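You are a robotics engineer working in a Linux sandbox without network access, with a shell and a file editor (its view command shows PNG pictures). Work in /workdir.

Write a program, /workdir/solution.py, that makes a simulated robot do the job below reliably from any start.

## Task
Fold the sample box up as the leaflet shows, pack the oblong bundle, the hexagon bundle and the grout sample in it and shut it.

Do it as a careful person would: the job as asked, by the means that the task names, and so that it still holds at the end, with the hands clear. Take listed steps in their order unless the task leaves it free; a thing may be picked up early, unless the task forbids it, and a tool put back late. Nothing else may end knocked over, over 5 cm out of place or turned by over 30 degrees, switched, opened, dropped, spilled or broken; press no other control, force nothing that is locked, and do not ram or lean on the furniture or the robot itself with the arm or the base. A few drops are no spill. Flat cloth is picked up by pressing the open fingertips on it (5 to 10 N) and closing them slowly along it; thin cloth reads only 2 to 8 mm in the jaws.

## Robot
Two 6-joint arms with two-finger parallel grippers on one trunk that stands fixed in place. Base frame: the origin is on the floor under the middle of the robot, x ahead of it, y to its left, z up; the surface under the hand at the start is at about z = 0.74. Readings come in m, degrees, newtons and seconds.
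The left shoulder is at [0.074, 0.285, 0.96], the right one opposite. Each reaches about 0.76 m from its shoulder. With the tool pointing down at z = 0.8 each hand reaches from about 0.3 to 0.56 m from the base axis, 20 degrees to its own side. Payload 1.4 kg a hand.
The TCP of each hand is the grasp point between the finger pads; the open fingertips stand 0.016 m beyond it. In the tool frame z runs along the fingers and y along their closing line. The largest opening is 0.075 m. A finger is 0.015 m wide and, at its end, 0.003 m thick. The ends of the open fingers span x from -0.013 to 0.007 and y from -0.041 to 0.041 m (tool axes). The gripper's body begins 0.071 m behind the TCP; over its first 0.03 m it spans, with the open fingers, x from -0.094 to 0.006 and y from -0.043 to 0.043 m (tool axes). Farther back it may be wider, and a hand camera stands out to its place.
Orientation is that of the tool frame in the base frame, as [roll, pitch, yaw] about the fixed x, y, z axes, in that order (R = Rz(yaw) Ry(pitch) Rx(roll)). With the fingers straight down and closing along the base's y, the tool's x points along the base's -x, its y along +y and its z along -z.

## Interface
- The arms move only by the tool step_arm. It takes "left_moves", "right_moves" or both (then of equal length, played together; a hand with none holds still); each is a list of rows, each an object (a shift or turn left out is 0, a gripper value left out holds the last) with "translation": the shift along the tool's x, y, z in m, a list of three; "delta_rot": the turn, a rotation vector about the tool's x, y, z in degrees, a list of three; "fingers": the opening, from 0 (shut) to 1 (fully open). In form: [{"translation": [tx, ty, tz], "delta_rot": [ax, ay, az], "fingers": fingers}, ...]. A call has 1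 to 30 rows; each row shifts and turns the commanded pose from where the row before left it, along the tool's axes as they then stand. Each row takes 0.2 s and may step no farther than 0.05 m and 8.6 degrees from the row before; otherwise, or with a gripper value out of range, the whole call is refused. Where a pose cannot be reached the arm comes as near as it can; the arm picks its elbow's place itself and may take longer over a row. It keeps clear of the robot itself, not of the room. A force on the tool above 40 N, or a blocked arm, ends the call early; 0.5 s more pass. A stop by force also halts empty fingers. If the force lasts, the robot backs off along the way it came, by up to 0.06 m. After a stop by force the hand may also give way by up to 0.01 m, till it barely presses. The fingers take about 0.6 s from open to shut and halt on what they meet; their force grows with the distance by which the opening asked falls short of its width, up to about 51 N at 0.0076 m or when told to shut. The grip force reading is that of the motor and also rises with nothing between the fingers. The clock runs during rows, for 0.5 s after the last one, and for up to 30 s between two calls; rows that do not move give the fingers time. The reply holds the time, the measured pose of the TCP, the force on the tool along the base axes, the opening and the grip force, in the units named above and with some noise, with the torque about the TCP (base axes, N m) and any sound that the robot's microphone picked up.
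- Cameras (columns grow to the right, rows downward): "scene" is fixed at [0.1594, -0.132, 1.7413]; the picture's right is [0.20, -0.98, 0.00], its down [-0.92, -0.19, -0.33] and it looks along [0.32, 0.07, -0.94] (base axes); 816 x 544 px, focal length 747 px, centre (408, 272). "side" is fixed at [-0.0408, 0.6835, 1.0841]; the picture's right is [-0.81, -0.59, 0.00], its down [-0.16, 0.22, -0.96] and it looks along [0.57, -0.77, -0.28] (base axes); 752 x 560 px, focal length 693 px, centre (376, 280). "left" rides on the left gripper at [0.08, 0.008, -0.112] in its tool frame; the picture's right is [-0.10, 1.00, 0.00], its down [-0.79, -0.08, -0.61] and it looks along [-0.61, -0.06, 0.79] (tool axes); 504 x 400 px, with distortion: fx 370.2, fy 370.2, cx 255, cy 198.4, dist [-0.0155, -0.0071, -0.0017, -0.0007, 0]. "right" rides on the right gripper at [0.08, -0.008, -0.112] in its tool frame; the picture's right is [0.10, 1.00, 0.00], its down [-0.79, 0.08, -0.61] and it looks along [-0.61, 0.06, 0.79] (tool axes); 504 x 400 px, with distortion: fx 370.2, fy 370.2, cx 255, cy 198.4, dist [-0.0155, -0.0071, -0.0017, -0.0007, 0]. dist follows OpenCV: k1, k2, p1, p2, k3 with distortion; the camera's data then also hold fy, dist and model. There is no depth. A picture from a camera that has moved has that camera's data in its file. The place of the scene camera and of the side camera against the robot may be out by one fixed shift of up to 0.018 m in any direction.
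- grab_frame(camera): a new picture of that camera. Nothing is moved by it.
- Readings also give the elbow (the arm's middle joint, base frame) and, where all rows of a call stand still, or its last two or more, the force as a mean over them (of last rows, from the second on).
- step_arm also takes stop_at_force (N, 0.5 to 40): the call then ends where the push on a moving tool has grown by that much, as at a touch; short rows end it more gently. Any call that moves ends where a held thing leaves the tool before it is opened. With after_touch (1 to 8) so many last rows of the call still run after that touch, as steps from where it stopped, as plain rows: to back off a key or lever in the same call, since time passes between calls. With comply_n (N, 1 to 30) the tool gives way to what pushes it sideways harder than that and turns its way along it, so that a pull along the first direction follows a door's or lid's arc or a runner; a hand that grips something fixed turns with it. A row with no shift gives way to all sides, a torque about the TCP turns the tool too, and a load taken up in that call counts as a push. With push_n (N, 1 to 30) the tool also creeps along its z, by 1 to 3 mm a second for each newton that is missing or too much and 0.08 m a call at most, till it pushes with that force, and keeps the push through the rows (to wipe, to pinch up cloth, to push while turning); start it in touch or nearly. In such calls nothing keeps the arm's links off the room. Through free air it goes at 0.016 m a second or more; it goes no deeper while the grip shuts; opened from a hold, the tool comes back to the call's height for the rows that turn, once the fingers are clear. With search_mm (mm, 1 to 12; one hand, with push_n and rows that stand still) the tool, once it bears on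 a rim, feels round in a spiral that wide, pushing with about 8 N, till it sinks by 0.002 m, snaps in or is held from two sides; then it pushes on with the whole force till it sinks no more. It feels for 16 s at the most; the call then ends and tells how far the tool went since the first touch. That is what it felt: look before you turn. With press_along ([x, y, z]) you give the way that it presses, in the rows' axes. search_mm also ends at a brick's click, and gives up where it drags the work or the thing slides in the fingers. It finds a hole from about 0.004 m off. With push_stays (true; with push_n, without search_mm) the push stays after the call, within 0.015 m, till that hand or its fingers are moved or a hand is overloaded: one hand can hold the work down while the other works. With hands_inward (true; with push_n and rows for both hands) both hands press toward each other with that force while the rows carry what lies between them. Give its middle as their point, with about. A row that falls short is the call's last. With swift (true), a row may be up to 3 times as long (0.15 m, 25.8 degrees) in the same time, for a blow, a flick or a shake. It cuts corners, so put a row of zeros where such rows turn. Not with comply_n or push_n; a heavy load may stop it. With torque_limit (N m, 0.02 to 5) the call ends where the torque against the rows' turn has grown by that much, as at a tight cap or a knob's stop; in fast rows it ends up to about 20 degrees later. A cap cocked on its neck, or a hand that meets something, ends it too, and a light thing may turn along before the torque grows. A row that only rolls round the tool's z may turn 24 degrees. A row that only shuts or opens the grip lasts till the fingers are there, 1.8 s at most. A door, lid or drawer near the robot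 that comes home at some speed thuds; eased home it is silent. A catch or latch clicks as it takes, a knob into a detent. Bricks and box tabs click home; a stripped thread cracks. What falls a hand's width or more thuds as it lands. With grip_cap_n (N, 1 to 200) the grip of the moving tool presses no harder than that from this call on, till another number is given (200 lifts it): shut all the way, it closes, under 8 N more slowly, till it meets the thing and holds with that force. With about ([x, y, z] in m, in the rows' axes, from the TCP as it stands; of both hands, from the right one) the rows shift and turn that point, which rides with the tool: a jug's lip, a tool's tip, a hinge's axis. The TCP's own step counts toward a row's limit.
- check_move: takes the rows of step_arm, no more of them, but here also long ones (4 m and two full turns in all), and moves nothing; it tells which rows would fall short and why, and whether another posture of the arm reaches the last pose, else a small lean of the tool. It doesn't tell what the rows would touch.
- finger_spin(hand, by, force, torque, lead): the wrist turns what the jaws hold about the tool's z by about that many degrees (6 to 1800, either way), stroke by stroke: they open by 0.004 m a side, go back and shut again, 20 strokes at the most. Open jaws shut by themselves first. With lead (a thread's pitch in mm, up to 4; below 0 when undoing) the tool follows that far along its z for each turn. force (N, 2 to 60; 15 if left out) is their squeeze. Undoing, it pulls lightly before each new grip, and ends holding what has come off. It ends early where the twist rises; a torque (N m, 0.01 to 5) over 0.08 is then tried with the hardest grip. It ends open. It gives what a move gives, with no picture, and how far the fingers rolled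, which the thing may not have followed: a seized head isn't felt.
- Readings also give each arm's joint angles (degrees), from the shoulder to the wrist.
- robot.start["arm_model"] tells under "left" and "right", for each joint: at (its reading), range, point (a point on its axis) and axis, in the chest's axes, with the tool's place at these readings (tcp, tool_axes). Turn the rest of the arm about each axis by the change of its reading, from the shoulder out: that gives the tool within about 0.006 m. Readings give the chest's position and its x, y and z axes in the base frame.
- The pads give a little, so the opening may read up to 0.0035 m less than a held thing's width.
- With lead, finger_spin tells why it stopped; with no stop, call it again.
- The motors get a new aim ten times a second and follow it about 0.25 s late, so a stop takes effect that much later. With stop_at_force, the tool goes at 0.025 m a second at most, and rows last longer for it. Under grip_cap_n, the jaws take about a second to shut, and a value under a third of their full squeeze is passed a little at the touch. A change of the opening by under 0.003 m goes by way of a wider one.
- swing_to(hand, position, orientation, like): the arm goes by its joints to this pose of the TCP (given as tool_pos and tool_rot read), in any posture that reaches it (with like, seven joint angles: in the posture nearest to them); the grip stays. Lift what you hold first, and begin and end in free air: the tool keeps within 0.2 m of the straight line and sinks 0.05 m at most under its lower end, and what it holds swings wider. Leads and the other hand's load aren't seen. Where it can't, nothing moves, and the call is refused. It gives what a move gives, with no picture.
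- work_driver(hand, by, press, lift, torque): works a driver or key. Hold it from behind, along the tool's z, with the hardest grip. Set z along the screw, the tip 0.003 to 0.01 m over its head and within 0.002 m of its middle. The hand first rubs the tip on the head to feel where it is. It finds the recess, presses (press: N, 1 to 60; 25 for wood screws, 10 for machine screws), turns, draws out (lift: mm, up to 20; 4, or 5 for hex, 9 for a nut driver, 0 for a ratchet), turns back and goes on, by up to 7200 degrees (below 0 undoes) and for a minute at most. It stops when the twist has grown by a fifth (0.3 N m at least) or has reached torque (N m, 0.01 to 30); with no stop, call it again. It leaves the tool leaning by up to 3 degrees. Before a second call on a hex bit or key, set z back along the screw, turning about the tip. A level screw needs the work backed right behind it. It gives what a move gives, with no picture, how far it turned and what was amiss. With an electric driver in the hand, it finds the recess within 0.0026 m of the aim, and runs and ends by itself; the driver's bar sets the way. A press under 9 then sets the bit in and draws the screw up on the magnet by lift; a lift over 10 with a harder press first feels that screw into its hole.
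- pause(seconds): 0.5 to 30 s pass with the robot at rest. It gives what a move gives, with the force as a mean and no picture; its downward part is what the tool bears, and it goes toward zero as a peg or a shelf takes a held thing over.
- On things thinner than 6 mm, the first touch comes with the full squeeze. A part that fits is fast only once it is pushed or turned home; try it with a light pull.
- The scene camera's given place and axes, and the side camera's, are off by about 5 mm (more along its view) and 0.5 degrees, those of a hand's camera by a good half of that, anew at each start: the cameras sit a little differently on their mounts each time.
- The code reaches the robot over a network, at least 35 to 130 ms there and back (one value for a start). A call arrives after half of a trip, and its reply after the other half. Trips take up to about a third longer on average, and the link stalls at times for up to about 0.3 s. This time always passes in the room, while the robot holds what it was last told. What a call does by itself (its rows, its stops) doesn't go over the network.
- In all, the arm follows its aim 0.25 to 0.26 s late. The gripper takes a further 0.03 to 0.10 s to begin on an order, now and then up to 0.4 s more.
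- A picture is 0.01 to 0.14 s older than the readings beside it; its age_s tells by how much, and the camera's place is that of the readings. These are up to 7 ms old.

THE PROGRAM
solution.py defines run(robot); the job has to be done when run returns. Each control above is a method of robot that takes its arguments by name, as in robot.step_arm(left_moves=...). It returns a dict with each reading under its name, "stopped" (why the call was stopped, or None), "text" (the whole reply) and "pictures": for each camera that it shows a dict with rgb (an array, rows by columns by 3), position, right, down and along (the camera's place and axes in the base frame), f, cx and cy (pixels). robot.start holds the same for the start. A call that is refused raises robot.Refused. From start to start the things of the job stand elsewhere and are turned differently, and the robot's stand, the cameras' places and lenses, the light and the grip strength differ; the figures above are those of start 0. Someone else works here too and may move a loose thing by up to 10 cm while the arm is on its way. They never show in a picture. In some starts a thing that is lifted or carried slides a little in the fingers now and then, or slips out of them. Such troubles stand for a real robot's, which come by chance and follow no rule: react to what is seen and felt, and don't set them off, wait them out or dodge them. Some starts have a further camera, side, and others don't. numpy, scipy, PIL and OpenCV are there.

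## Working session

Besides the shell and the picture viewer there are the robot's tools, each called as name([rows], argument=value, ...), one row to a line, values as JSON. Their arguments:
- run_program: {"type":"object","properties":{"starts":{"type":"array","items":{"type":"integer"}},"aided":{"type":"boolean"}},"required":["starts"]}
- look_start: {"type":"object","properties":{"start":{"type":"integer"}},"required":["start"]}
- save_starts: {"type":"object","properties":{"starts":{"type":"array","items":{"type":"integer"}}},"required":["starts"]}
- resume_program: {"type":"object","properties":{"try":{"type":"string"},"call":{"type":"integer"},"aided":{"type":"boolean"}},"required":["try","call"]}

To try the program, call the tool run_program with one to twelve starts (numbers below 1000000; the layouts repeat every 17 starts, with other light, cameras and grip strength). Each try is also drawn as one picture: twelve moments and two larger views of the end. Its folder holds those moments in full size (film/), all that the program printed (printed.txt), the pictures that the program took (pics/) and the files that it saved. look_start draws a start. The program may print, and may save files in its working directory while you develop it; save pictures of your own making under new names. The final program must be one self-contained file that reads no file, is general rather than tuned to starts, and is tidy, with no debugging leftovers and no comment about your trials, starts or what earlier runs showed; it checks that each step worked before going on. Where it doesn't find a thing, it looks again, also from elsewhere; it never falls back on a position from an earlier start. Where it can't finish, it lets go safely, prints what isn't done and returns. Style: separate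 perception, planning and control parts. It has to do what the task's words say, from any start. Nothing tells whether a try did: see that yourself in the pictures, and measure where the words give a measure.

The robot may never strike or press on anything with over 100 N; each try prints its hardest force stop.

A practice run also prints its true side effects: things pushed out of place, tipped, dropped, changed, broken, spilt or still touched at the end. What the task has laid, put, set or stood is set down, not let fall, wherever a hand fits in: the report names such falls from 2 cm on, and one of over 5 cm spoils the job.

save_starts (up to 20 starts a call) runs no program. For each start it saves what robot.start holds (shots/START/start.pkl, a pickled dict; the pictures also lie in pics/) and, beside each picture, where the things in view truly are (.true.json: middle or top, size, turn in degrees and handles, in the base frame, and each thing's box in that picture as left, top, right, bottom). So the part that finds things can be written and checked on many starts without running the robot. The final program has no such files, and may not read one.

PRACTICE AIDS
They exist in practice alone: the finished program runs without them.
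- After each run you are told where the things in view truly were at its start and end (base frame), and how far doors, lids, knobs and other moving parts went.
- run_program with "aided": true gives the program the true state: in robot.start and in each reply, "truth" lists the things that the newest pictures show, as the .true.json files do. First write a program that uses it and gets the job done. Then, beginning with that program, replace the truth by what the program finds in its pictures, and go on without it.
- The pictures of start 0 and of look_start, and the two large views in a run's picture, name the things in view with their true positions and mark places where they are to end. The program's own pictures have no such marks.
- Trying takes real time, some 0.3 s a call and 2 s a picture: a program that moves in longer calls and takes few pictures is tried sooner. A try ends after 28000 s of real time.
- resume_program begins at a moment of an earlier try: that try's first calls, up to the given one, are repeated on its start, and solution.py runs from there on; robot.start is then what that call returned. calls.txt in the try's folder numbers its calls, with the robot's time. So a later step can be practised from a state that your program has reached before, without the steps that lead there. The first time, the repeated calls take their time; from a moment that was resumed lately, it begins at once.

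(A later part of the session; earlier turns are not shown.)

```bash
cd /workdir; cat dev/plan.py
```

```text
# ----------------------------------------------------------------------------- planning: what is in the way

BASES = {"left": np.array([0.06, 0.3, 0.92]), "right": np.array([0.06, -0.3, 0.92])}
FINGER_BALLS = len(finger_balls(0))
HAND_BALLS = FINGER_BALLS + len(BODY)


def block(frame, low, high):
    """A box as six planes (normal, offset)."""
    normals = np.vstack([frame[:3, :3].T, -frame[:3, :3].T])
    return np.column_stack([normals, normals @ frame[:3, 3] + np.r_[high, -np.array(low)]])


def gaps(balls, solids):
    """The least room between each set of balls (..., n, 4) and the solids."""
    if not len(solids):
        return np.ones(balls.shape[:-2])
    planes = np.float32(solids).transpose(1, 0, 2)
    centres = np.float32(balls[..., :3]).reshape(-1, 3)
    beyond = centres @ planes[0, :, :3].T - planes[0, :, 3]
    for plane in planes[1:]:
        np.maximum(beyond, centres @ plane[:, :3].T - plane[:, 3], out=beyond)
    return (beyond.min(1).reshape(balls.shape[:-1]) - balls[..., 3]).min(-1)


def ball_gaps(sets, others):
    """The least room between each set of balls (..., n, 4) and other balls (m, 4)."""
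    a, b = np.float32(sets).reshape(-1, 4), np.float32(others)
    square = (a[:, :3] ** 2).sum(1)[:, None] + (b[:, :3] ** 2).sum(1) - 2 * a[:, :3] @ b[:, :3].T
    return ((np.sqrt(np.maximum(square, 0)) - b[:, 3]).min(1) - a[:, 3]).reshape(sets.shape[:-1]).min(-1)


def shortfall(value, least, ample):
    """A cost that is 0 where the value is ample, 1 where it just does, and endless below."""
    return np.where(value < least, np.inf, np.clip((ample - value) / (ample - least), 0, 1) ** 2)


class Scene:
    """The arms, the table, the leaflet, the loose things and the box, as the planner takes them."""

    def __init__(self, arms, eye, table, leaflet, things, box, angles):
        self.arms, self.eye, self.table, self.leaflet = arms, eye, table, leaflet
        self.things, self.box, self.angles = things, box, angles
        deep, wide, high = LEAFLET
        stand = block(leaflet, (0, -wide / 2 - 0.015, 0), (deep, wide / 2 + 0.015, high))
        for row, x in ((0, deep), (3, 0)):
            normal = leaflet[:3, :3] @ unit([high * np.sign(x - deep / 2), 0, deep / 2])
            stand[row] = [*normal, normal @ apply(leaflet, [x, 0, 0])]
        self.fixed = [stand, block(np.eye(4), (-0.1, -0.45, 0.8), (0.172, 0.45, 0.895))]
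        self.top = block(np.eye(4), (-1, -2, 0), (2, 2, TABLE))

    def but(self, **changes):
        other = copy.copy(self)
        other.__dict__.update(changes)
        return other

    def on_table(self, points):
        """How far inside the table's outline these points lie."""
        inward = unit(np.roll(self.table, -1, 0) - self.table)[:, ::-1] * [-1, 1]
        return (points[..., :2] @ inward.T - (inward * self.table).sum(1)).min(-1)

    def solids(self, angles=None, touched=()):
        """The solids that the fingers must keep off, and those that they may touch."""
        frames = panel_frames({**self.angles, **(angles or {})})
        parts = {name: block(self.box @ frames[name], [*ring.min(0), 0], [*ring.max(0), CARD])
                 for name, (*_, ring) in PANELS.items()}
        parts.update({name: block(frame, -ITEMS[name] / 2, ITEMS[name] / 2) for name, frame in self.things.items()})
        flat = [name for name in frames if apply(frames[name], at_height(PANELS[name][3], 0))[:, 2].max() < 0.006]
        touched = {*touched, *(flat if "table" in touched else ())}
        parts["table"] = self.top
        return (self.fixed + [solid for name, solid in parts.items() if name not in touched],
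                [solid for name, solid in parts.items() if name in touched])

    def balls(self, hand, tools, width):
        return np.concatenate([hand_balls(tools, width), arm_balls(self.arms[hand].inverse(tools)[2])], 1)

    def room(self, hand, balls, angles=None, touched=()):
        """Room around the fingers and around the rest of the arm."""
        off, met = self.solids(angles, touched)
        trunk = np.concatenate([balls[:, HAND_BALLS:HAND_BALLS + 5], np.tile([*BASES[hand], 0.05], (len(balls), 1, 1))], 1)
        body = balls[:, FINGER_BALLS:HAND_BALLS]
        own = np.linalg.norm(body[:, :, None, :3] - trunk[:, None, :, :3], axis=3) - body[..., 3:] - trunk[:, None, :, 3]
        rest = np.minimum(gaps(balls[:, FINGER_BALLS:], off + met), own.min((1, 2)) - 0.012)
        return gaps(balls[:, :FINGER_BALLS], off), rest


# ----------------------------------------------------------------------------- planning: choosing how to hold the hands

class Option:
    """One hand's way through a piece of work: its key poses in the box frame and what they were made from."""

    def __init__(self, hand, cost, keys, balls, made_of):
        self.hand, self.cost, self.keys, self.balls, self.made_of = hand, cost, keys, balls, made_of


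def orientations(tilts, turns=16):
    """Tool axes for fingers that point down, leaning by these angles toward all sides."""
    around = [turn(Z, a) for a in np.arange(turns) * 360 / turns]
    leans = [side @ turn(Y, tilt) @ -Z for tilt in tilts for side in (around if tilt else around[:1])]
    return np.array([aim(along, side @ X) for along in leans for side in around])


def tool_poses(axes, tips, tip=(0, 0, TIP)):
    """Poses with these axes that put a point of the tool at these places."""
    T = np.zeros((*np.broadcast_shapes(axes.shape[:-2], tips.shape[:-1]), 4, 4))
    T[..., :3, :3], T[..., :3, 3], T[..., 3, 3] = axes, tips - axes @ np.array(tip, float), 1
    return T


def raised(tools, by):
    tools = tools.copy()
    tools[..., 2, 3] += by
    return tools


def strain_cost(scene, hand, tools, press):
    """Pressing down needs a command far beyond the hand, which must stay in range and off the robot."""
    arm = scene.arms[hand]
    command = arm.strained(tools, -press * Z)
    way = np.linalg.norm(command[:, :3, 3] - tools[:, :3, 3], axis=1)
    angle = np.degrees(Rot.from_matrix(command[:, :3, :3] @ tools[:, :3, :3].transpose(0, 2, 1)).magnitude())
    body = np.einsum("nij,kj->nki", command[:, :3, :3], BODY[:, :3]) + command[:, None, :3, 3]
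    room = gaps(np.concatenate([body, np.broadcast_to(BODY[:, 3:], (*body.shape[:2], 1))], 2), scene.fixed[1:])
    return shortfall(-np.maximum(way / 0.125, angle / 23), -1, -0.6) + shortfall(room, 0.005, 0.02) + \
        shortfall(arm.inverse(command)[1], 1, 6)


def options(scene, keys, checks, cost, made_of, hands=HANDS, count=12, tried=260, press=0.0):
    """The best and unlike ones among many ways (n, k, 4, 4); checks tell each key's width, creases and contacts."""
    found = []
    for hand in hands:
        index = np.flatnonzero(np.isfinite(cost))
        tools = scene.box @ keys[index]
        joints, margin, skeleton = scene.arms[hand].inverse(tools)
        joints, shape = joints.reshape(*tools.shape[:2], 6), tools.shape[:2]
        total = cost[index] + shortfall(margin.reshape(shape).min(1, initial=90), 5, 22)
        total[np.abs(np.diff(joints, axis=1)).max((1, 2), initial=0) > 100] = np.inf
        for k in (shape[1] - 1,) if press else ():
            able = np.isfinite(total)
            if able.any():
                total[able] += strain_cost(scene, hand, tools[able, k], press)
        marks = np.concatenate([tools[:, 1, :3, 3] + tools[:, 1, :3, :3] @ p for p in ([0.08, 0, -0.11], [-0.04, 0, -0.17])], 1)
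        best = unlike(total, marks, tried, 0.03)
        if not len(best):
            continue
        balls, fingers, rest = [], [], []
        for k, (width, angles, touched) in enumerate(checks):
            balls.append(scene.balls(hand, tools[best, k], width))
            for values, value in zip((fingers, rest), scene.room(hand, balls[-1], angles, touched)):
                values.append(value)
        total = total[best] + shortfall(np.min(fingers, 0), 0.002, 0.012) + shortfall(np.min(rest, 0), 0.005, 0.025)
        found += [Option(hand, total[i], keys[index[best[i]]], np.concatenate([b[i] for b in balls]), made_of[index[best[i]]])
                  for i in unlike(total, marks[best], count, 0.05)]
    return sorted(found, key=lambda option: option.cost)


def unlike(cost, marks, count, apart):
    cost, chosen = cost.copy(), []
    while len(chosen) < count and np.isfinite(cost).any():
        chosen.append(int(cost.argmin()))
        cost[((marks - marks[chosen[-1]]) ** 2).sum(1) < apart ** 2] = np.inf
    return np.array(chosen, int)


def best_pair(workers, holders, extra=lambda worker, holder: 0.0):
    """The worker and the holder that keep clear of each other at the least cost, with that cost."""
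    best = (np.inf, None, None)
    for worker in workers:
        others = [(h, worker.cost + h.cost + extra(worker, h)) for h in holders if h.hand != worker.hand]
        others = [(holder, cost) for holder, cost in others if cost < best[0]]
        for first in range(0, len(others), 20):
            batch = [(holder, cost) for holder, cost in others[first:first + 20] if cost < best[0]]
            if batch:
                room = ball_gaps(np.array([holder.balls[::2] for holder, _ in batch]), worker.balls[::2])
                for (holder, cost), penalty in zip(batch, 2 * shortfall(room, 0.022, 0.06)):
                    best = min(best, (cost + penalty, worker, holder), key=lambda pair: pair[0])
    return best


# ----------------------------------------------------------------------------- planning: folds

HOVER, JAWS, HOLD_PRESS, LIFT_PRESS = 0.085, 0.03, 15.0, 23.0
_up = np.arange(0, 60, 1.5)
_thick = 2.3 + 0.16 * _up + 0.21 * np.maximum(_up - 28, 0)
SHUT_FINGERS = np.vstack([np.column_stack([x, side * y, -_up]) for side in (-1, 1)
                          for x, y in ((6.3 + 0.04 * _up, _thick), (-6 - 0.78 * _up, 2.3 + 0.06 * _up))]) / 1000
LEANS = orientations((0, 8, 16, 24, 32, 40))
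HOLDS = orientations((0, 12, 24, 36, 45), 12)


def tilt_of(axes):
    return np.degrees(np.arccos(np.clip(-axes[..., 2, 2], -1, 1)))


def leading(axes, way, up):
    """The point of the shut fingers, so far above their lowest, that lies farthest along this way."""
    points = np.einsum("nij,mj->nmi", axes, SHUT_FINGERS)
    height = points[..., 2] - points[..., 2].min(1, keepdims=True)
    pick = np.where(np.abs(height - up) < 0.0016, points @ way, -1).argmax(1)
    return points[np.arange(len(axes)), pick]


class Fold:
    """A panel that is pushed round from its outer face, near a place on its free edge."""

    def __init__(self, crease, panel, edge, outward, places, depth=0.014, roll=29):
        self.crease, self.panel, self.places, self.depth, self.roll = crease, panel, places, depth, roll
        self.edge, self.outward = np.array([*edge, 0.0]), np.array([*outward, 0.0])
        self.upright, self.along = panel.endswith(" ear"), np.abs(np.cross(self.outward, Z))
        self.family = [n for n, carried in zip(PANELS, EDGES.carried_by[crease]) if carried]

    def corner(self, angles, place):
        return apply(panel_frames(angles)[self.panel], self.edge + np.multiply.outer(place, self.along))

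    def at_edge(self, axes, angles, place, depth):
        """Fingertip places that bring the fingers' side against the edge, with their end this far below it."""
        corner = self.corner(angles, place)
        return corner - (1 - self.along) * leading(axes, -self.outward, min(depth, max(corner[..., 2].min() - 0.001, 0)))

    def on_face(self, axes, angles, place, tips=None):
        """Fingertip places that touch the outer face; or, for given places, how deep they would sink into it."""
        frame, ring = panel_frames(angles)[self.panel], PANELS[self.panel][3]
        spot = self.edge - self.depth * self.outward + np.multiply.outer(place, self.along) if tips is None else \
            apply(inv(frame), tips)
        points = np.einsum("nij,mj->nmi", frame[:3, :3].T @ axes, SHUT_FINGERS) + spot[:, None]
        over = ((points[..., :2] > ring.min(0) + 0.001) & (points[..., :2] < ring.max(0) - 0.001)).all(2)
        over &= (points - self.edge) @ self.outward < -0.001
        sunk = np.where(over, points[..., 2], -1).max(1)
        return apply(frame, spot - sunk[:, None] * Z) if tips is None else sunk

    def on_upright(self, axes, angles, place):
        """Fingertip places that touch a standing panel near its end, however the fingers lean, and how high they touch."""
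        frame = panel_frames(angles)[self.panel]
        points = np.einsum("nij,mj->nmi", frame[:3, :3].T @ axes, SHUT_FINGERS)
        height = np.abs(points @ self.along + place[:, None]) - HALF_U
        sunk = np.where(height < WALL, points[..., 2], -1)
        weight = np.exp((sunk - sunk.max(1, keepdims=True)) / 0.0012)
        out, height = ((weight * value).sum(1) / weight.sum(1) for value in (points @ self.outward, height))
        return apply(frame, self.edge + np.outer(place, self.along) - np.outer(self.depth + out, self.outward) -
                     np.outer(sunk.max(1), Z)), height

    def tips(self, axes, angles, place):
        if self.upright:
            return self.on_upright(axes, angles, place)[0]
        face = self.on_face(axes, angles, place)
        level = (panel_frames(angles)[self.panel][:3, :3] @ self.outward) @ self.outward
        if level < -0.2:
            return face
        edge = self.at_edge(axes, angles, place, np.interp(level, [-0.2, 0.35], [self.depth, self.depth - 0.006]))
        return np.where((self.on_face(axes, angles, place, edge) > 0.001)[:, None], face, edge)

    def normal(self, angles):
        return panel_frames(angles)[self.panel][:3, 2]

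    def ramp(self, axes):
        """By how many degrees the fingers' leading side slopes up under a low edge."""
        low, high = (leading(axes, -self.outward, up) for up in (0.006, 0.02))
        return np.degrees(np.arctan2((high - low) @ self.outward, 0.014))

    def push(self, angles, rest, ramp):
        """The force that holds the panel at these angles, no steeper than friction on the fingers allows."""
        way, steepest = self.normal(angles), np.radians(ramp + 20)
        if not self.upright and way[2] > np.sin(steepest):
            way = np.sin(steepest) * Z - np.cos(steepest) * self.outward
        frames, (_, point, axis, _) = panel_frames(angles), PANELS[self.crease]
        arm = apply(frames[self.panel], self.edge - self.depth / 2 * self.outward) - apply(frames[self.crease], [*point, 0])
        lever = np.cross(arm, way) @ frames[self.crease][:3, :3] @ axis
        return way * crease_moment(self.crease, angles[self.crease], rest) / max(lever, 0.02)


FOLDS = {"flap": Fold("flap", "flap", (0, FLAP_END), (0, 1), (-0.045, 0, 0.045)),
         "front": Fold("front", "inner", (0, INNER_END), (0, -1), (-0.015, 0.015), 0.016, 34),
         "back": Fold("back", "lid", (0, FLAP_V + CARD / 2), (0, 1), (-0.05, 0, 0.05), 0.03)}
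for _side, _s in (("near", -1), ("far", 1)):
    FOLDS[_side] = Fold(_side, _side, (_s * (HALF_U + WALL), 0), (_s, 0), (-0.055, 0, 0.055), 0.016)
    _name = _side + " wing"
    FOLDS[_name] = Fold(_name, _name, (_s * WING_END, 0), (_s, 0), (0.2, 0.225, 0.248), 0.012)
    for _name, _t in ((_side + " front ear", -1), (_side + " back ear", 1)):
        FOLDS[_name] = Fold(_name, _name, (0, _t * EAR_END), (0, _t), (_s * 0.108, _s * 0.122), 0.014)


def holders(scene, spots, states, hands=HANDS):
    """Ways to press the box onto the table with shut fingers at one of these places."""
    spots = at_height(spots, CARD)
    spots = spots[scene.on_table(apply(scene.box, spots)) > 0.02]
    axes, tips = np.repeat(HOLDS, len(spots), 0), np.tile(spots, (len(HOLDS), 1))
    lowest = np.repeat(np.einsum("nj,mj->nm", HOLDS[:, 2], SHUT_FINGERS).min(1), len(spots))
    down = tool_poses(axes, tips - lowest[:, None] * Z)
    keys = np.stack([raised(down, HOVER)] + [down] * len(states), 1)
    checks = [(0, None, ())] + [(0, angles, ("table",)) for angles in states]
    found = options(scene, keys, checks, (tilt_of(axes) / 45) ** 2, tips, hands, count=90, tried=320, press=HOLD_PRESS)
    for option in found:
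        option.balls = option.balls[:2 * len(option.balls) // len(checks)]
    return found


def straddling(axes, outward, inner_tips, roll, width):
    """Open hands across a crease, rolled inward about the fingertip that stands inside it."""
    axes = turn(np.cross(outward, Z), roll) @ axes
    inner = -np.sign(axes[..., 1] @ outward)[..., None] * axes[..., 1] * width / 2 + TIP * axes[..., 2]
    return tool_poses(axes, inner_tips + 0.0062 * np.abs(axes[..., 2:, 0]) * Z - inner, (0, 0, 0))


def across(along):
    """Tool axes that close across a level crease, leaning along it by various angles."""
    return np.array([aim(-Z, s * along) @ turn(Y, pitch) for s in (-1, 1) for pitch in range(-35, 36, 7)])


def plan_lift(scene, crease):
    """A hand that stands across the panel's crease, nips its cut edge and rolls it up."""
    fold = FOLDS[crease]
    level = across(fold.along)
    places = np.linspace(fold.places[0], fold.places[-1], 5)
    axes = np.repeat(level, len(places), 0)
    tips = fold.edge + (0.004 - OPEN) * fold.outward + np.outer(np.tile(places, len(level)), fold.along) + CARD * Z
    keys = np.stack([straddling(axes, fold.outward, tips, roll, OPEN) for roll in (-3, -3, fold.roll / 2, fold.roll)], 1)
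    keys[:, 0, 2, 3] += HOVER
    cost = (tilt_of(axes) / 40) ** 2 + shortfall(scene.on_table(apply(scene.box, tips)), 0.015, 0.03)
    checks = [(OPEN, None, ())] + [(OPEN, None, ["table", *fold.family])] * 3
    return min(options(scene, keys, checks, cost, tips, count=1, press=LIFT_PRESS), key=lambda o: o.cost, default=None)


def grid(us, vs):
    return np.array([(u, v) for u in us for v in vs])


def plan_fold(scene, crease, states):
    """A worker that pushes the panel through these states, and a holder."""
    fold = FOLDS[crease]
    ear = fold.upright
    states = [{**scene.angles, **state} for state in states]
    leans = LEANS[tilt_of(LEANS) < 33] if ear else LEANS
    cost = (tilt_of(leans) / 28) ** 2 if ear else (tilt_of(leans) / 45) ** 2 + shortfall(fold.ramp(leans), -12, 14)
    leans, cost = leans[np.isfinite(cost)], cost[np.isfinite(cost)]
    axes, place = np.repeat(leans, len(fold.places), 0), np.tile(fold.places, len(leans))
    tips = np.stack([fold.tips(axes, state, place) for state in states], 1)
    start = tips[:, 0] + (-0.014 * fold.normal(states[0]) if ear else 0.012 * fold.outward)
    cost = np.repeat(cost, len(fold.places))
    if ear:
        cost += sum(share * (fold.on_upright(axes, state, place)[1] / 0.04) ** 2 for state, share in zip(states, (0, 0.4, 0, 0.1, 0.1)))
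        cost += 2 * shortfall(-fold.on_upright(axes, {**states[0], crease: 15}, place)[1], -0.044, -0.018)
    keys = tool_poses(axes[:, None], np.concatenate([start[:, None], start[:, None], tips], 1))
    keys[:, 0, 2, 3] += np.maximum(HOVER - start[:, 2], 0.04)
    touched = ["table", *fold.family]
    checks = [(0, None, ())] + [(0, state, touched) for state in states[:1] + states]
    workers = options(scene, keys, checks, cost, place)
    if not workers:
        return np.inf, None, None
    if ear:
        spots = grid((-0.05, 0, 0.05), (-0.1, -0.055, -0.02, 0.02, 0.055, 0.1))
    elif "wing" in crease or crease == "flap":
        spots = grid((-0.05, -0.025, 0, 0.025, 0.05), (0.178, 0.2, 0.225))
    else:
        spots = grid((-0.05, -0.025, 0, 0.025, 0.05), (-0.055, -0.025, 0, 0.03, 0.06))
    spots = spots[((at_height(spots, 0) - fold.edge) @ fold.outward > -0.18) | ear | (crease in ("front", "back"))]

    def off_line(worker, holder):
        if ear:
            return 2 * float(shortfall(-np.linalg.norm(holder.made_of[:2] - worker.keys[3][:2, 3]), -0.3, -0.1))
        return float(shortfall(-abs(holder.made_of @ fold.along - worker.made_of), -0.09, -0.02))

    hands = {HANDS[worker.hand == "left"] for worker in workers}
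    return best_pair(workers, holders(scene, spots, [states[0], states[len(states) // 2], states[-1]], hands), off_line)


def pinching(axes, frame, spot):
    """Tool poses that hold a panel's spot between the fingertips, with these axes in the flat blank."""
    return frame @ tool_poses(axes, spot + CARD / 2 * Z)


def plan_pinch(scene, crease, states, depth, pitches=range(-36, 37, 9), count=12):
    """Hands that take a standing panel by its free edge and keep hold of it through these states."""
    fold = FOLDS[crease]
    grips = np.array([aim(-fold.outward, s * fold.along) @ turn(Y, pitch) for s in (-1, 1) for pitch in pitches])
    axes, place = np.repeat(grips, len(fold.places), 0), np.tile(fold.places, len(grips))
    spots = fold.edge - depth * fold.outward + np.outer(place, fold.along)
    frames = [panel_frames({**scene.angles, **state})[fold.panel] for state in states]
    keys = np.stack([pinching(axes, frames[0], spots + (depth + 0.025) * fold.outward)] +
                    [pinching(axes, frame, spots) for frame in frames], 1)
    checks = [(JAWS, states[0], ()), (JAWS, states[0], fold.family)] + [(CARD, state, fold.family) for state in states[1:]]
    return options(scene, keys, checks, (axes[:, :, 2] @ fold.along) ** 2, list(zip(axes, spots)), count=count)


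CHAIN = ("front", "top", "inner")
PRESSING = ((65, 14, 12), (80, 16, 14), (90, 18, 15), (90, 32, 18), (89, 46, 22))
TUCKING = (((87, 58, 28), 22, 0.022), ((86, 66, 38), 22, 0.012), ((87, 72, 48), 21, 0.003), ((89, 76, 58), 16, 0),
           ((90, 78, 70), 9, 0), ((90, 76, 86), 2, 0), ((90, 72, 100), 0, 0), ((90, 80, 100), 0, 0))


def roll_stations(level, place, start):
    """Stations (poses, opening, force, creases): the leading fingertip presses the curled inner wall over the ears
    and down, while the other finger brings the front wall upright."""
    fold, pressing, tucking = FOLDS["front"], [], []
    for (angles, lean, slack), reach in zip(TUCKING, np.linspace(0.033, 0.038, len(TUCKING))):
        state = {**start, **dict(zip(CHAIN, angles))}
        frames, closing = panel_frames(state), turn(X, lean) @ Y
        tips = apply(frames["inner"], [0, INNER_V - reach, 0] + np.outer(place, X))
        from_knee, normal = tips[0] - apply(frames["front"], [0, TOP_V, 0]), frames["front"][:3, 2]
        width = max(from_knee @ closing, from_knee @ normal / (closing @ normal)) + slack
        tucking.append((straddling(level, fold.outward, tips, -lean, width), width, np.array([0, 0.5, -5.5]), state))
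    first, leaning, width = [start[name] for name in CHAIN], turn(X, TUCKING[0][1]) @ level, tucking[0][1]
    aside = np.sign(leaning[:, 1:2, 1]) * leaning[:, :, 1] * width / 2
    for angles in (first, *(angles for angles in PRESSING if sum(angles) > sum(first) + 6)):
        state = {**start, **dict(zip(CHAIN, angles))}
        force = (fold.normal(state) - 0.4 * Z) * np.clip((sum(angles) - sum(first)) / 28, 0, 3.5)
        pressing.append((tool_poses(leaning, fold.on_face(leaning, state, place) - aside), width, force, state))
    return pressing + tucking


def plan_roll(scene):
    """A worker that rolls the front wall, and a holder."""
    fold = FOLDS["front"]
    level, places = across(fold.along), (-0.015, 0, 0.015)
    level, place = np.repeat(level, len(places), 0), np.tile(places, len(level))
    stations = roll_stations(level, place, scene.angles)
    stations = [stations[i] for i in (0, 0, -11, -8, -6, -4, -1)]
    keys = np.stack([tools for tools, *_ in stations], 1)
    keys[:, :2, :3, 3] -= 0.012 * fold.normal(scene.angles)
    keys[:, 0, 2, 3] += 0.04
    touched = [*fold.family, "near front ear", "far front ear"]
    checks = [(stations[0][1], None, ())] + [(width, state, touched) for _, width, _, state in stations[1:]]
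    workers = options(scene, keys, checks, (tilt_of(level) / 45) ** 2, list(zip(level, place)), press=LIFT_PRESS)
    spots = grid((-0.04, -0.02, 0, 0.02, 0.04), (0.02, 0.04, 0.06))
    held = holders(scene, spots, [stations[1][3], stations[3][3]], {HANDS[worker.hand == "left"] for worker in workers})
    return best_pair(workers, held, lambda worker, holder: float(shortfall(-abs(holder.made_of[0] - worker.made_of[1]), -0.08, -0.02)))


# ----------------------------------------------------------------------------- planning: looking, and ways through free air

OUTLOOKS = np.array([turn(Z, azimuth) @ turn(Y, elevation) @ aim(X, -Y) @ turn(Z, roll) for azimuth in range(0, 360, 15)
                     for elevation in (28, 40, 52, 66, 80) for roll in (-50, -25, 0, 25, 50)])


def plan_watch(scene, hand, mount, target, now, avoid=None, distance=0.33, side=None):
    """A pose from which the hand's camera sees the target, clear of other balls and of the scene camera's view."""
    scales = np.repeat([0.8, 1.0, 1.25, 1.5, 1.8], len(OUTLOOKS))
    axes = np.tile(OUTLOOKS, (5, 1, 1))
    cameras = tool_poses(axes, target - distance * scales[:, None] * axes[:, :, 2], (0, 0, 0))
    tools = cameras @ inv(mount)
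    joints, margin, _ = scene.arms[hand].inverse(tools)
    cost = shortfall(margin, 8, 25) + np.abs(joints - scene.arms[hand].inverse(now)[0]).max(1) / 150
    cost += shortfall(tools[:, 2, 3] - TABLE, 0.075, 0.12) + np.abs(scales - 1) + (tilt_of(tools) / 60) ** 2
    if side is not None:
        cost += 2 * (1 + cameras[:, :3, 2] @ unit(side))
    index = unlike(cost, np.column_stack([cameras[:, :3, 3], tools[:, :3, 3]]), 250, 0.05)
    if not len(index):
        return None
    balls = scene.balls(hand, tools[index], OPEN)
    sight = np.array([[*(target + s * (scene.eye - target)), 0.1 * (1 - s)] for s in np.arange(0.1, 0.6, 0.06)])
    cost = cost[index] + shortfall(np.minimum(*scene.room(hand, balls)), 0.02, 0.05)
    cost += np.clip(-ball_gaps(balls[:, FINGER_BALLS:], sight) / 0.1, 0, None)
    if avoid is not None:
        cost += 2 * shortfall(ball_gaps(balls[:, ::2], avoid[::2]), 0.05, 0.1)
    return tools[index[cost.argmin()]] if np.isfinite(cost.min()) else None


def plan_travel(scene, now, goals, widths, random):
    """Equally long lists of poses that take the hands to their goals clear of everything, or None."""
    joints = {h: [scene.arms[h].inverse(T)[0][0] for T in (now[h], goals.get(h, now[h]))] for h in HANDS}

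    def sample(ways):
        stations = [dict(zip(HANDS, pair)) for pair in zip(*(ways[h] for h in HANDS))]
        tools = {h: [now[h]] for h in HANDS}
        for a, b in zip(stations, stations[1:]):
            count = int(max(np.abs(a[h] - b[h]).max() for h in HANDS) / 5) + 1
            for h in HANDS:
                tools[h] += [scene.arms[h].forward(a[h] + (b[h] - a[h]) * (i + 1) / count) for i in range(count)]
        return {h: np.array(tools[h]) for h in HANDS}

    def room(tools):
        balls = {h: scene.balls(h, tools[h], widths[h]) for h in HANDS}
        between = np.array([ball_gaps(a[::2], b[::2]) for a, b in zip(*balls.values())]) - 0.025
        rooms = [between] + [value for h in HANDS for value in scene.room(h, balls[h])]
        return min((values - min(0.02, values[0] - 0.003, values[-1] - 0.003)).min() for values in rooms)

    def detour(h, spread):
        a, b = joints[h]
        out = np.sign(BASES[h][1]) * np.sign(scene.arms[h].axis[0, 2])
        via = (a + b) / 2 + spread * (np.array([22 * out, -14, -2, 8, 0, 0]) + random.normal(size=6) * [18, 12, 14, 18, 20, 30])
        return np.clip(via, *(scene.arms[h].range + [10, -10]).T)

    best = (-np.inf, None)
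    for attempt in range(120):
        (a, b), (c, d) = joints.values()
        if attempt < 3:
            ways = [([a, b], [c, d]), ([a, b, b], [c, c, d]), ([a, a, b], [c, d, d])][attempt]
        else:
            u, v = (detour(h, min(0.3 + attempt / 40, 1.5)) for h in HANDS)
            ways = [([a, u, b], [c, v, d]), ([a, u, u, b], [c, c, d, d]), ([a, a, b, b], [c, v, v, d]),
                    ([a, u, b], [c, (c + d) / 2, d]), ([a, (a + b) / 2, b], [c, v, d])][attempt % 5]
        tools = sample(dict(zip(HANDS, ways)))
        best = max(best, (room(tools), tools), key=lambda route: route[0])
        if best[0] >= 0:
            break
    return {h: list(best[1][h][1:]) for h in HANDS} if best[0] > -0.012 else None
```

```bash
cd /workdir; cat dev/job.py; cat dev/e15.py dev/devh.py dev/devj.py
```

```text
# ----------------------------------------------------------------------------- the job

class Trouble(Exception):
    """A piece of work went wrong; the hands are to back off before anything else is tried."""


NONE = np.zeros(3)


def other(hand):
    return HANDS[hand == "left"]


class Job:
    def __init__(self, robot):
        self.rig = Rig(robot)
        self.belief, self.random = self.rig.belief, np.random.default_rng(1)
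        self.eye = np.array(robot.start["pictures"]["scene"]["position"])
        self.things, self.table, self.leaflet = {}, None, None

    def scene(self):
        return Scene(self.belief.arms, self.eye, self.table, self.leaflet, dict(self.things), self.belief.box(),
                     self.belief.angles())

    # -- moving

    def step(self, tool, force=NONE, width=None, at=(0, 0, TIP)):
        """A step given in the box frame."""
        box = self.belief.box()
        return Step(box @ tool, box[:3, :3] @ force, at, None if width is None else width / OPEN)

    def move(self, speed, options=None, **ways):
        stop = self.rig.move(speed, options, **ways)
        if stop:
            raise Trouble("a move was stopped: " + stop)

    def travel(self, widths, **goals):
        """Take the hands through free air to these poses in the base frame, with these openings."""
        now = {h: self.rig.tool(h) for h in HANDS}
        ways = plan_travel(self.scene(), now, goals, {h: widths.get(h, self.rig.hands[h].width) for h in HANDS}, self.random)
        if ways is None:
            raise Trouble("no free way")
        self.move(0.22, **{h: [Step(T, fingers=widths[h] / OPEN if h in widths else None) for T in way]
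                           for h, way in ways.items()})
        for hand in goals:
            self.rig.learn_friction(hand)

    def go_alone(self, option, width, target):
        """One hand goes to where its work begins; the other gets out of the way and watches."""
        idle, box = other(option.hand), self.belief.box()
        watch = plan_watch(self.scene(), idle, self.belief.mount(idle), apply(box, target), self.rig.tool(idle), option.balls)
        if watch is None:
            raise Trouble("no place for the idle hand")
        self.travel({option.hand: width}, **{option.hand: box @ option.keys[0], idle: watch})
        self.look(idle, option.hand)

    def back_off(self, *hands):
        """Ease off and rise straight up."""
        ways = {}
        for hand in hands:
            tool = self.rig.tool(hand)
            width = self.rig.hands[hand].width
            ways[hand] = [Step(tool, fingers=min(width / OPEN + 0.35, 1) if width > 0.002 else None)] * 3 + [Step(raised(tool, max(0.025, TABLE + HOVER - apply(tool, [0, 0, TIP])[2])))]
        self.rig.move(0.12, **ways)

    # -- folding

    def lift(self, crease, seconds):
        """Stand across the crease, nip the flat panel's cut edge and roll it up, so that a finger fits under it."""
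        fold, option = FOLDS[crease], plan_lift(self.scene(), crease)
        self.report("lift " + crease, 0, option, None)
        if option is None:
            raise Trouble("no way to lift the " + crease)
        hand, level = option.hand, turn(np.cross(fold.outward, Z), 3) @ option.keys[1][:3, :3]
        inner = np.array([0, -np.sign(level[:, 1] @ fold.outward) * OPEN / 2, TIP])

        def stand(roll, width, press=0.0, up=0.0, asked=None, spread=0.0):
            tool = straddling(level, fold.outward, option.made_of + up * Z, roll, width)
            return self.step(tool, -press * Z, asked, inner * [1, width / OPEN * (1 - 2 * spread), 1])

        self.go_alone(option, OPEN, fold.edge)
        self.move(0.12, **{hand: stand(-3, OPEN, up=0.012)})
        self.look(hand)
        self.rig.move(0.12, **{hand: stand(-3, OPEN, up=0.012)})
        self.rig.settle(hand)
        self.move(0.03, **{hand: [stand(-3, OPEN, up=-0.003), stand(-3, OPEN, LIFT_PRESS, spread=0.2)]})
        self.check("down")
        self.move(0.03, {"grip_cap_n": 12}, **{hand: [stand(-3, 0.069, LIFT_PRESS, asked=0.048, spread=0.2)] * 6})
        self.check("nipped")
        self.move(0.1, **{hand: stand(fold.roll, 0.066, LIFT_PRESS)})
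        self.check("rolled")
        if seconds:
            self.rig.wait(seconds)
            self.check("held")
        self.move(0.1, {"grip_cap_n": 200}, **{hand: [stand(fold.roll, 0.066, 10, asked=OPEN), stand(fold.roll, OPEN),
                                                       stand(10, OPEN, up=0.07)]})
        self.belief.loosen("box", [4, 4, 1])
        self.look(hand, other(hand))

    def start_up(self, crease):
        """Lift a flat panel till its edge stays high enough."""
        for tries in range(4, -1, -1):
            if FOLDS[crease].corner(self.belief.angles(), 0.0)[2] > 0.0115:
                return
            if not tries:
                raise Trouble("the " + crease + " did not come up")
            self.lift(crease, 3)

    def take_hold(self, worker, holder, width=0.0):
        box = self.belief.box()
        self.travel({worker.hand: width, holder.hand: 0.0}, **{option.hand: box @ option.keys[0] for option in (worker, holder)})
        self.look(worker.hand, holder.hand)
        down = holder.keys[1]
        self.move(0.12, **{holder.hand: self.step(raised(down, 0.012)), worker.hand: self.step(worker.keys[0])})
        self.move(0.04, **{holder.hand: [self.step(raised(down, -0.003)), self.step(down, -HOLD_PRESS * Z)]})

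    def stroke(self, speed, worker, holder, steps, options=None):
        """The worker goes through these steps; the holder bears half of their sideways push."""
        ways = {worker.hand: steps}
        if holder:
            held = self.rig.hands[holder.hand].last.tool
            ways[holder.hand] = [Step(held, step.force * [-0.55, -0.55, 0] - HOLD_PRESS * Z) for step in steps]
        for _ in range(4):
            stop = self.rig.move(speed, options, **ways)
            if not stop:
                return
            if "left the tool" not in stop:
                break
            ways = {hand: way[-1:] for hand, way in ways.items()}
        raise Trouble("a move was stopped: " + stop)

    def drive(self, worker, holder, steps, along, stride=0.012, most=13.0, extra=NONE):
        """Work along the steps stride by stride, adding to their force whatever keeps the hand on its way."""
        hand, along = worker.hand, self.belief.box()[:3, :3] @ along
        points = np.array([apply(step.tool, step.at) for step in steps])
        moves = np.diff(points, axis=0)
        way = np.r_[0, np.cumsum(np.linalg.norm(moves, axis=1) + 1e-5)]
        goal, off, stays = 0.0, 0.0, 0
        for _ in range(int(2.5 * way[-1] / stride) + 6):
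            goal = min(goal + max(stride - 1.5 * max(off - 0.003, 0), 0), way[-1])
            i = min(np.searchsorted(way, goal, "right") - 1, len(moves) - 1)
            step = steps[i].toward(steps[i + 1], (goal - way[i]) / (way[i + 1] - way[i]))
            step.force = step.force + extra
            if np.linalg.norm(step.force) > most:
                if goal > 0.85 * way[-1]:
                    break
                raise Trouble("the card does not give")
            self.stroke(0.06, worker, holder, [step])
            miss = self.rig.miss(hand, step.at)
            miss -= along * np.clip(miss @ along, -0.01, 0.01)
            off, stays = np.linalg.norm(miss), stays + (goal == way[-1])
            self.trace(goal, way[-1], off, step, hand)
            if stays and off < 0.002 + 0.001 * stays:
                break
            extra = extra + 0.7 * self.rig.hands[hand].force_for(miss * max(1 - 0.0015 / off, 0))
            aside = extra - unit(moves[i] + 1e-9) * (unit(moves[i] + 1e-9) @ extra)
            extra = extra - aside * max(1 - 2.5 / (np.linalg.norm(aside) + 1e-9), 0)
        return self.rig.hands[hand].last, extra

    def come_beside(self, worker, holder, first, away):
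        """Bring the worker down a little away from its first step, gently where the table is near."""
        outside = shifted(first.tool, self.belief.box()[:3, :3] @ away)
        self.stroke(0.12, worker, holder, [Step(raised(outside, 0.014))])
        self.stroke(0.03, worker, holder, [Step(outside)])
        self.check("outside")
        self.stroke(0.05, worker, holder, [first])

    def sweep(self, fold, worker, holder, states, seconds, back_to):
        """Push the panel through these states, keep it there a while, and ease it back."""
        axes, place, rest = worker.keys[1][None, :3, :3], np.array([worker.made_of]), states[0][fold.crease]
        steps = [self.step(tool_poses(axes, fold.tips(axes, state, place))[0], fold.push(state, rest, fold.ramp(axes)[0]))
                 for state in states]
        if not fold.upright:
            steps[0].force = self.belief.box()[:3, :3] @ (-2.0 * fold.outward - 0.5 * Z)
        self.come_beside(worker, holder, steps[0], -0.014 * fold.normal(states[0]) if fold.upright else 0.01 * fold.outward)
        last, _ = self.drive(worker, holder, steps, fold.along * (not fold.upright), most=4.5 if fold.upright else 11.5)
        self.check("over")
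        if seconds:
            self.rig.wait(seconds)
        eased = range(len(states) - 2, back_to - 1, -1)
        self.stroke(0.08, worker, holder, [Step(steps[i].tool, unit(steps[i].force + 1e-9) * np.linalg.norm(last.force) *
                                                0.8 * (i - back_to) / len(eased)) for i in eased])

    def let_go(self, worker, holder):
        self.back_off(worker.hand)
        self.back_off(holder.hand)
        self.belief.loosen("box", [3, 3, 1])
        self.look(worker.hand, holder.hand)

    def fold(self, crease, over, seconds):
        fold = FOLDS[crease]
        if not fold.upright:
            self.start_up(crease)
        now = self.belief.angles()
        start, give = now[crease], {name: 11 for name in CHAIN[1:] if crease == "front"}
        states = lambda count: [{**now, crease: x, **{name: now[name] + by * min((x - start) / 15, 1) for name, by in give.items()}}
                                for x in np.linspace(start, over, count)]
        cost, worker, holder = plan_fold(self.scene(), crease, states(5))
        self.report(crease, cost, worker, holder)
        if worker is None:
            raise Trouble("no way to reach the " + crease)
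        self.take_hold(worker, holder)
        count = int((over - start) / 9) + 2
        self.sweep(fold, worker, holder, states(count), seconds,
                   max(0, int((0.56 * over - 14 - start) / (over - start) * (count - 1))))
        if crease.endswith("front ear"):
            self.straighten(crease.split()[0], worker, holder)
        self.let_go(worker, holder)

    def straighten(self, side, worker, holder):
        """Push a side upright, so that its ear lies low enough for the front wall to roll over it."""
        fold, axes = FOLDS[side], worker.keys[1][None, :3, :3]
        pushed = tool_poses(axes, fold.on_face(axes, {side: 92}, np.array([-0.055])))[0]
        outside, here = shifted(pushed, 0.024 * fold.outward), self.rig.hands[worker.hand].last.tool
        self.stroke(0.15, worker, holder, [Step(raised(here, TABLE + 0.075 - apply(here, [0, 0, TIP])[2])),
                                           self.step(raised(outside, 0.04)), self.step(outside)])
        self.stroke(0.04, worker, holder, [self.step(pushed, -3 * fold.outward)] * 3)
        self.check("straight")
        self.stroke(0.06, worker, holder, [self.step(outside)])

    def pinch(self, option, crease):
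        """Come down over a standing panel with the jaws ajar and shut them on it."""
        fold, hand, (axes, spot) = FOLDS[crease], option.hand, option.made_of
        self.go_alone(option, JAWS, fold.corner(self.belief.angles(), 0.0))
        held, depth = pinching(axes, panel_frames(self.belief.angles())[fold.panel], spot), (fold.edge - spot) @ fold.outward
        self.move(0.08, **{hand: [self.step(held @ pose(p=-(depth + 0.015) * Z)), self.step(held)]})
        self.rig.settle(hand, within=0.002)
        self.move(0.08, {"grip_cap_n": 40}, **{hand: [self.step(held, width=0.0)] * 6})
        self.check("pinched")

    def unpinch(self, hand, back=0.05):
        last = self.rig.hands[hand].last
        opened = Step(last.tool, fingers=JAWS / OPEN)
        self.move(0.1, {"grip_cap_n": 200}, **{hand: [Step(last.tool), opened, opened, Step(last.tool @ pose(p=-back * Z))]})
        self.belief.loosen("box", [5, 5, 2])
        self.look(hand, other(hand))

    def curl(self, deep=True):
        """Break the two creases at the top of the front wall, by bending the inner wall over in the jaws."""
        first = np.array([self.belief.angle(name) for name in CHAIN])
        first[0] += max(62 - first.sum(), 0)
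        if deep:
            first = np.array([first[0], first[1] + first[2], 0])
        for last in ((14, 118, 0), (12, 112, 0), (10, 106, 0)) if deep else ((18, 57, 57), (14, 55, 55), (10, 53, 53)):
            states = [dict(zip(CHAIN, first + (last - first) * share)) for share in np.linspace(0, 1, 7)]
            found = plan_pinch(self.scene(), "front", states[::3], 0.053 if deep else 0.022, count=1)
            if found:
                break
        else:
            raise Trouble("no way to curl the front wall")
        worker, (axes, spot) = found[0], found[0].made_of
        self.report("curl", 0, worker, None)
        self.pinch(worker, "front")
        steps = [self.step(pinching(axes, panel_frames(state)["inner"], spot), -Z * min(2 * i, 5)) for i, state in enumerate(states)]
        self.drive(worker, None, steps, X, 0.008)
        self.check("curled")
        self.rig.wait(8)
        self.move(0.08, **{worker.hand: self.step(pinching(axes, panel_frames(dict(zip(CHAIN, (34, 62, 0) if deep else (36, 31, 31))))["inner"], spot))})
        self.check("eased")
        self.unpinch(worker.hand, 0.075 if deep else 0.05)

    def roll_front(self):
        """Press the inner wall over the ears, and nip it down against the front wall till its tabs click."""
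        cost, worker, holder = plan_roll(self.scene())
        self.report("roll", cost, worker, holder)
        if worker is None:
            raise Trouble("no way to reach the front wall")
        level, place = worker.made_of
        stations = roll_stations(level[None], np.array([place]), self.belief.angles())
        self.take_hold(worker, holder, stations[0][1])
        steps = [self.step(tools[0], force, width, (0, np.sign(level[1, 1]) * width / 2, TIP))
                 for tools, width, force, _ in stations]
        self.come_beside(worker, holder, steps[0], -0.012 * FOLDS["front"].normal(self.belief.angles()))
        self.drive(worker, holder, steps[:-1], X, 0.009, 13)
        self.check("tucked")
        hand, end = self.rig.hands[worker.hand], steps[-1]

        def grip(roll, width, press=2.0, up=0.0):
            rolled = about(apply(end.tool, [0, 0, TIP]), self.belief.box()[:3, 0], roll) @ end.tool
            return Step(raised(rolled, up), -press * Z, fingers=width / OPEN)

        self.stroke(0.08, worker, holder, [grip(0, 0)] * 3)
        self.check("squeezed")
        for _ in range(3):
            if hand.width < 0.0105:
                break
            self.stroke(0.05, worker, holder, [grip(-14, 0), grip(2, 0, 0), grip(2, 0, 0)])
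            self.check("rocked")
        for cap, press in ((10, 18), (15, 25)):
            self.stroke(0.05, worker, holder, [grip(0, 0.012, 0)] * 4 + [grip(0, 0.012, -2, 0.016)] * 2)
            self.check("loose")
            self.stroke(0.05, worker, holder, [grip(0, 0, 0, 0.016)] * 7, {"grip_cap_n": cap})
            self.check("capped")
            self.stroke(0.05, worker, holder, [grip(0, 0, press)] * 3)
            self.check("wiped")
        self.stroke(0.08, worker, holder, [grip(0, 0.03, 0)] * 4, {"grip_cap_n": 200})
        self.check("open")
        self.let_go(worker, holder)
def run(robot):
    j=Dev(robot)
    for c in ('near','far'):
        j.attempt(j.fold,c,160,10)
        if j.belief.angle(c)<75: j.attempt(j.fold,c,160,10)
        print('REST',{short(k):round(v) for k,v in j.belief.angles().items() if abs(v)>2})
    for c in ('near front ear','far front ear'):
        for k in range(3):
            if j.belief.angle(c.split()[0])>60 and j.belief.angle(c)<65: j.attempt(j.fold,c,148,2)
    print('BEFORE ROLL',j.spy.n,{short(k):round(v) for k,v in j.belief.angles().items() if abs(v)>2})
    if min(j.belief.angle(c) for c in('near front ear','far front ear'))>65:
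        j.attempt(j.fold,'front',72,0)
        j.watch=CHAIN+('near','near front ear','far','far front ear')
        j.attempt(j.roll_front) or j.attempt(j.roll_front)

import pickle, time
np.set_printoptions(precision=1,suppress=True,linewidth=200)
LOG=open('log.txt','w',buffering=1)
def print(*a): LOG.write(' '.join(map(str,a))+'\n')
TN={'front wall':'front','wall top':'top','inner wall':'inner','back wall':'back','lid flap':'flap','lid':'lid'}
for a,b in(('left','near'),('right','far')): TN.update({a+' side':b,a+' front ear':b+' front ear',a+' back ear':b+' back ear',a+' lid wing':b+' wing'})
CALLS=open('calls.pkl','wb')
class Spy:
    """dev wrapper: counts calls, keeps truth and a record"""
    def __init__(s,robot):
        s.robot=robot;s.start=robot.start;s.Refused=robot.Refused;s.n=0;s.T={};s.fresh={};s.r=robot.start;s.note(robot.start);s.rig=None;s.pics=0
    def note(s,r):
        s.fresh={}
        for t in r.get('truth') or []:
            n=t['name'].replace('sample box ','');s.T[TN.get(n,n)]=t;s.fresh[TN.get(n,n)]=t
    def __getattr__(s,k):
        def f(**kw):
            r=getattr(s.robot,k)(**kw);s.n+=1
            if r.get('pictures'): s.note(r)
            if 'time_s' in r: s.r=r;pickle.dump((s.n,k,kw,{a:b for a,b in r.items() if a not in('pictures','text')}),CALLS);CALLS.flush()
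            known=('time_s','tool_pos','tool_rot','force','torque','width','joint','elbow','chest','taken','stops so far')
            extra=[l for l in r['text'].split('\n') if not any(k in l.split(':')[0] for k in known)]
            if extra or r['stopped']: print('  >>',s.n,r['stopped'],extra)
            return r
        return f
def status(rig,tag='',*hands):
    B=inv(rig.belief.box())
    for h in hands or HANDS:
        H=rig.hands[h]
        if H.last is None: continue
        print(f"{rig.robot.n} t={rig.robot.r['time_s']} {tag} {h[0]} tip",1000*apply(B@rig.tool(h),[0,0,TIP]),'miss',1000*B[:3,:3]@rig.miss(h),'dq',H.aimed-H.joints,'F',B[:3,:3]@H.force,'w %.1f'%(1000*H.width))
def overlay(belief,view,hidden=None):
    im=view.rgb.copy();o=Outline(belief,view,belief.mean,hidden)
    for p,r in zip(o.pixels,o.rim): cv2.circle(im,tuple(np.round(p).astype(int).tolist()),0,(255,0,0) if r else (0,255,0),-1)
    return im
def record(rig,view,before,ok,hidden=None):
    spy=rig.robot;b=rig.belief
    pickle.dump(dict(view={k:v for k,v in view.__dict__.items() if k in('name','joints','rgb','given','f','centre','focal','dist','size')},before=before,after=(b.mean,b.cov),truth=spy.fresh,hands={h:(H.joints,H.width,H.way) for h,H in rig.hands.items()},mounts=b.mounts),open(f'v{spy.n:03d}_{view.name}.pkl','wb'))
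    cv2.imwrite(f'o{spy.n:03d}_{view.name}.jpg',overlay(b,view,hidden)[...,::-1],[cv2.IMWRITE_JPEG_QUALITY,92])
    t=spy.fresh.get('sample box')
    ang=' '.join(f"{''.join(w[0] for w in c.split()) if ' ' in c else c}={b.angle(c):.0f}"+(f"/{spy.fresh[c]['now']:.0f}" if c in spy.fresh else '') for c in CREASES if abs(b.angle(c))>1.5 or abs(spy.fresh.get(c,{}).get('now',0))>1.5)
    print(spy.n,'LOOK',view.name,'ok' if ok else 'NO',b.get('box'),(t['centre'][:2],t['yaw'],t['tilt']) if t else '',ang)
def look(rig,*cams,cheat=True):
    for c in cams:
        v=rig.view(c);b=rig.belief
        if cheat:
            for k,t in rig.robot.fresh.items():
                if k in CREASES: b.reset(k,t['now'],0.3)
        before=(b.mean.copy(),b.cov.copy());ok=fit_box(b,v);record(rig,v,before,ok)
def lean(az,tilt):
    a,t=np.radians(az),np.radians(tilt)
    return np.array([-np.cos(a)*np.sin(t),-np.sin(a)*np.sin(t),-np.cos(t)])
def tipat(rig,p,along,xh,tip=(0,0,TIP)):
    B=rig.belief.box();R=B[:3,:3]@aim(along,xh)
    return pose(R,apply(B,p)-R@tip)
def begin(robot):
    rig=Rig(Spy(robot));b=rig.belief
    v=rig.view('scene',robot.start['pictures']['scene'])
    at,sc=find_blank(b,v);print('blank',at,sc);b.reset('box',at,[15,15,2]);print(fit_box(b,v),b.get('box'))
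    for h in HANDS:
        v=rig.view(h,robot.start['pictures'][h]);print('fingers',fit_fingers(b,v,OPEN),b.get(h+' mount'));before=(b.mean.copy(),b.cov.copy());record(rig,v,before,fit_box(b,v))
    return rig

def tips(rig,h):
    T=inv(rig.belief.box())@rig.tool(h);w=rig.hands[h].width
    print('     tips',1000*apply(T,[0,w/2,TIP]),1000*apply(T,[0,-w/2,TIP]),'roll %.1f pitch %.1f'%tuple(np.degrees(np.arcsin(T[2,[1,0]]))),'err',rig.belief.joint_error(h),'grip',rig.robot.r[h+'_finger_force'])
def close(rig,h,*more):
    b=rig.belief;b.loosen(h+' play',0.5);b.loosen('box',[1,1,.3]);look(rig,h,*more);tips(rig,h)

def say(o):
    if o is None: return '-'
    R=o.keys[1][:3,:3];return f"{o.hand[0]} c={o.cost:.2f} at={np.round(np.array(o.made_of[1] if isinstance(o.made_of,tuple) else o.made_of)*1000)} tilt={tilt_of(R):.0f} az={np.degrees(np.arctan2(-R[1,2],-R[0,2])):.0f} x={np.degrees(np.arctan2(R[1,0],R[0,0])):.0f}"
import os,glob
short=lambda c:''.join(w[0] for w in c.split()) if ' ' in c else c
class Dev(Job):
    def __init__(s,robot,resume=None):
        spy=Spy(robot)
        if resume:
            d=pickle.load(open(glob.glob('/workdir/runs/'+resume+'.pkl')[0],'rb'));spy.start=d['start']
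        Job.__init__(s,spy);s.spy=spy
        if resume:
            s.belief.mean,s.belief.cov=d['belief'];spy.n,spy.T=d['spy'];s.__dict__.update(d['job'])
            for h,H in s.rig.hands.items():
                H.__dict__.update(d['hands'][h]);H.read(robot.start)
                if H.last is not None: H.last=Step(**H.last)
        else: s.begin()
    def save(s):
        hands={h:{k:(v.__dict__ if k=='last' and v is not None else v) for k,v in H.__dict__.items() if k!='arm'} for h,H in s.rig.hands.items()}
        pickle.dump(dict(start=s.spy.start,belief=(s.belief.mean,s.belief.cov),spy=(s.spy.n,s.spy.T),hands=hands,job={k:getattr(s,k) for k in('things','table','leaflet')}),open(f'ck{s.spy.n}.pkl','wb'));print('CKPT',s.spy.n)
    def begin(s):
        rig,b=s.rig,s.belief;V=[rig.view(c,s.spy.start['pictures'][c]) for c in('scene','left','right')]
        at,sc=find_blank(b,V[0]);b.reset('box',at,[15,15,2]);fit_box(b,V[0])
        for v in V[1:]: fit_fingers(b,v,OPEN);fit_box(b,v)
        s.table,s.leaflet=find_site(b,V)[:2];s.cheat_things()
    def cheat_things(s): s.things={k:pose(turn(Z,s.spy.T[k]['yaw']),s.spy.T[k]['centre']) for k in ITEMS if k in s.spy.T}
    def look(s,*c): look(s.rig,*c);s.cheat_things()
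    quiet=('down','nipped','rolled','held','outside')
    def check(s,tag):
        if tag in s.quiet: return
        T={}
        for h in HANDS: s.rig.view(h);T.update(s.spy.fresh)
        t=T.get('sample box',{});print('  CHECK',tag,t.get('centre'),t.get('yaw'),' '.join(f"{short(k)}={t['now']:.0f}" for k,t in sorted(T.items()) if k in CREASES and abs(t['now'])>1.5),s.rig.heard.replace('None',''),*(f'{h[0]}: w={1000*s.rig.hands[h].width:.1f} g={s.spy.r[h+"_finger_force"]} miss={1000*s.belief.box()[:3,:3].T@s.rig.miss(h)} Fz={s.rig.hands[h].force[2]}' for h in HANDS if s.rig.hands[h].last and s.rig.tool(h)[2,3]<TABLE+.1))
    watch=()
    def trace(s,goal,end,lag,step,h):
        if not s.watch: return
        R=s.belief.box()[:3,:3].T;n=s.spy.n;T={}
        for c in (h,other(h)):
            if all(k in T for k in s.watch): break
            s.rig.view(c);T.update(s.spy.fresh)
        I=lambda v:' '.join('%.0f'%x for x in v)
        print(f'   {n} {goal*1000:.0f}/{end*1000:.0f} at',I(1000*apply(inv(s.belief.box())@s.rig.tool(h),step.at)),'FF',R@step.force,'miss',I(1000*R@s.rig.miss(h,step.at)),'w%.0f'%(1000*s.rig.hands[h].width),'|',I(T.get(k,{}).get('now',np.nan) for k in s.watch))
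    def report(s,c,cost,w,h): print('PLAN',c,'%.2f'%cost,say(w),'|',say(h))
    def attempt(s,f,*a):
        try: f(*a);s.save();return True
        except Trouble as e: print('TROUBLE',e);[s.back_off(h) for h in sorted(HANDS,key=lambda h:-s.rig.tool(h)[2,3])];s.belief.loosen('box',[8,8,2]);s.look(*HANDS);s.save()
```

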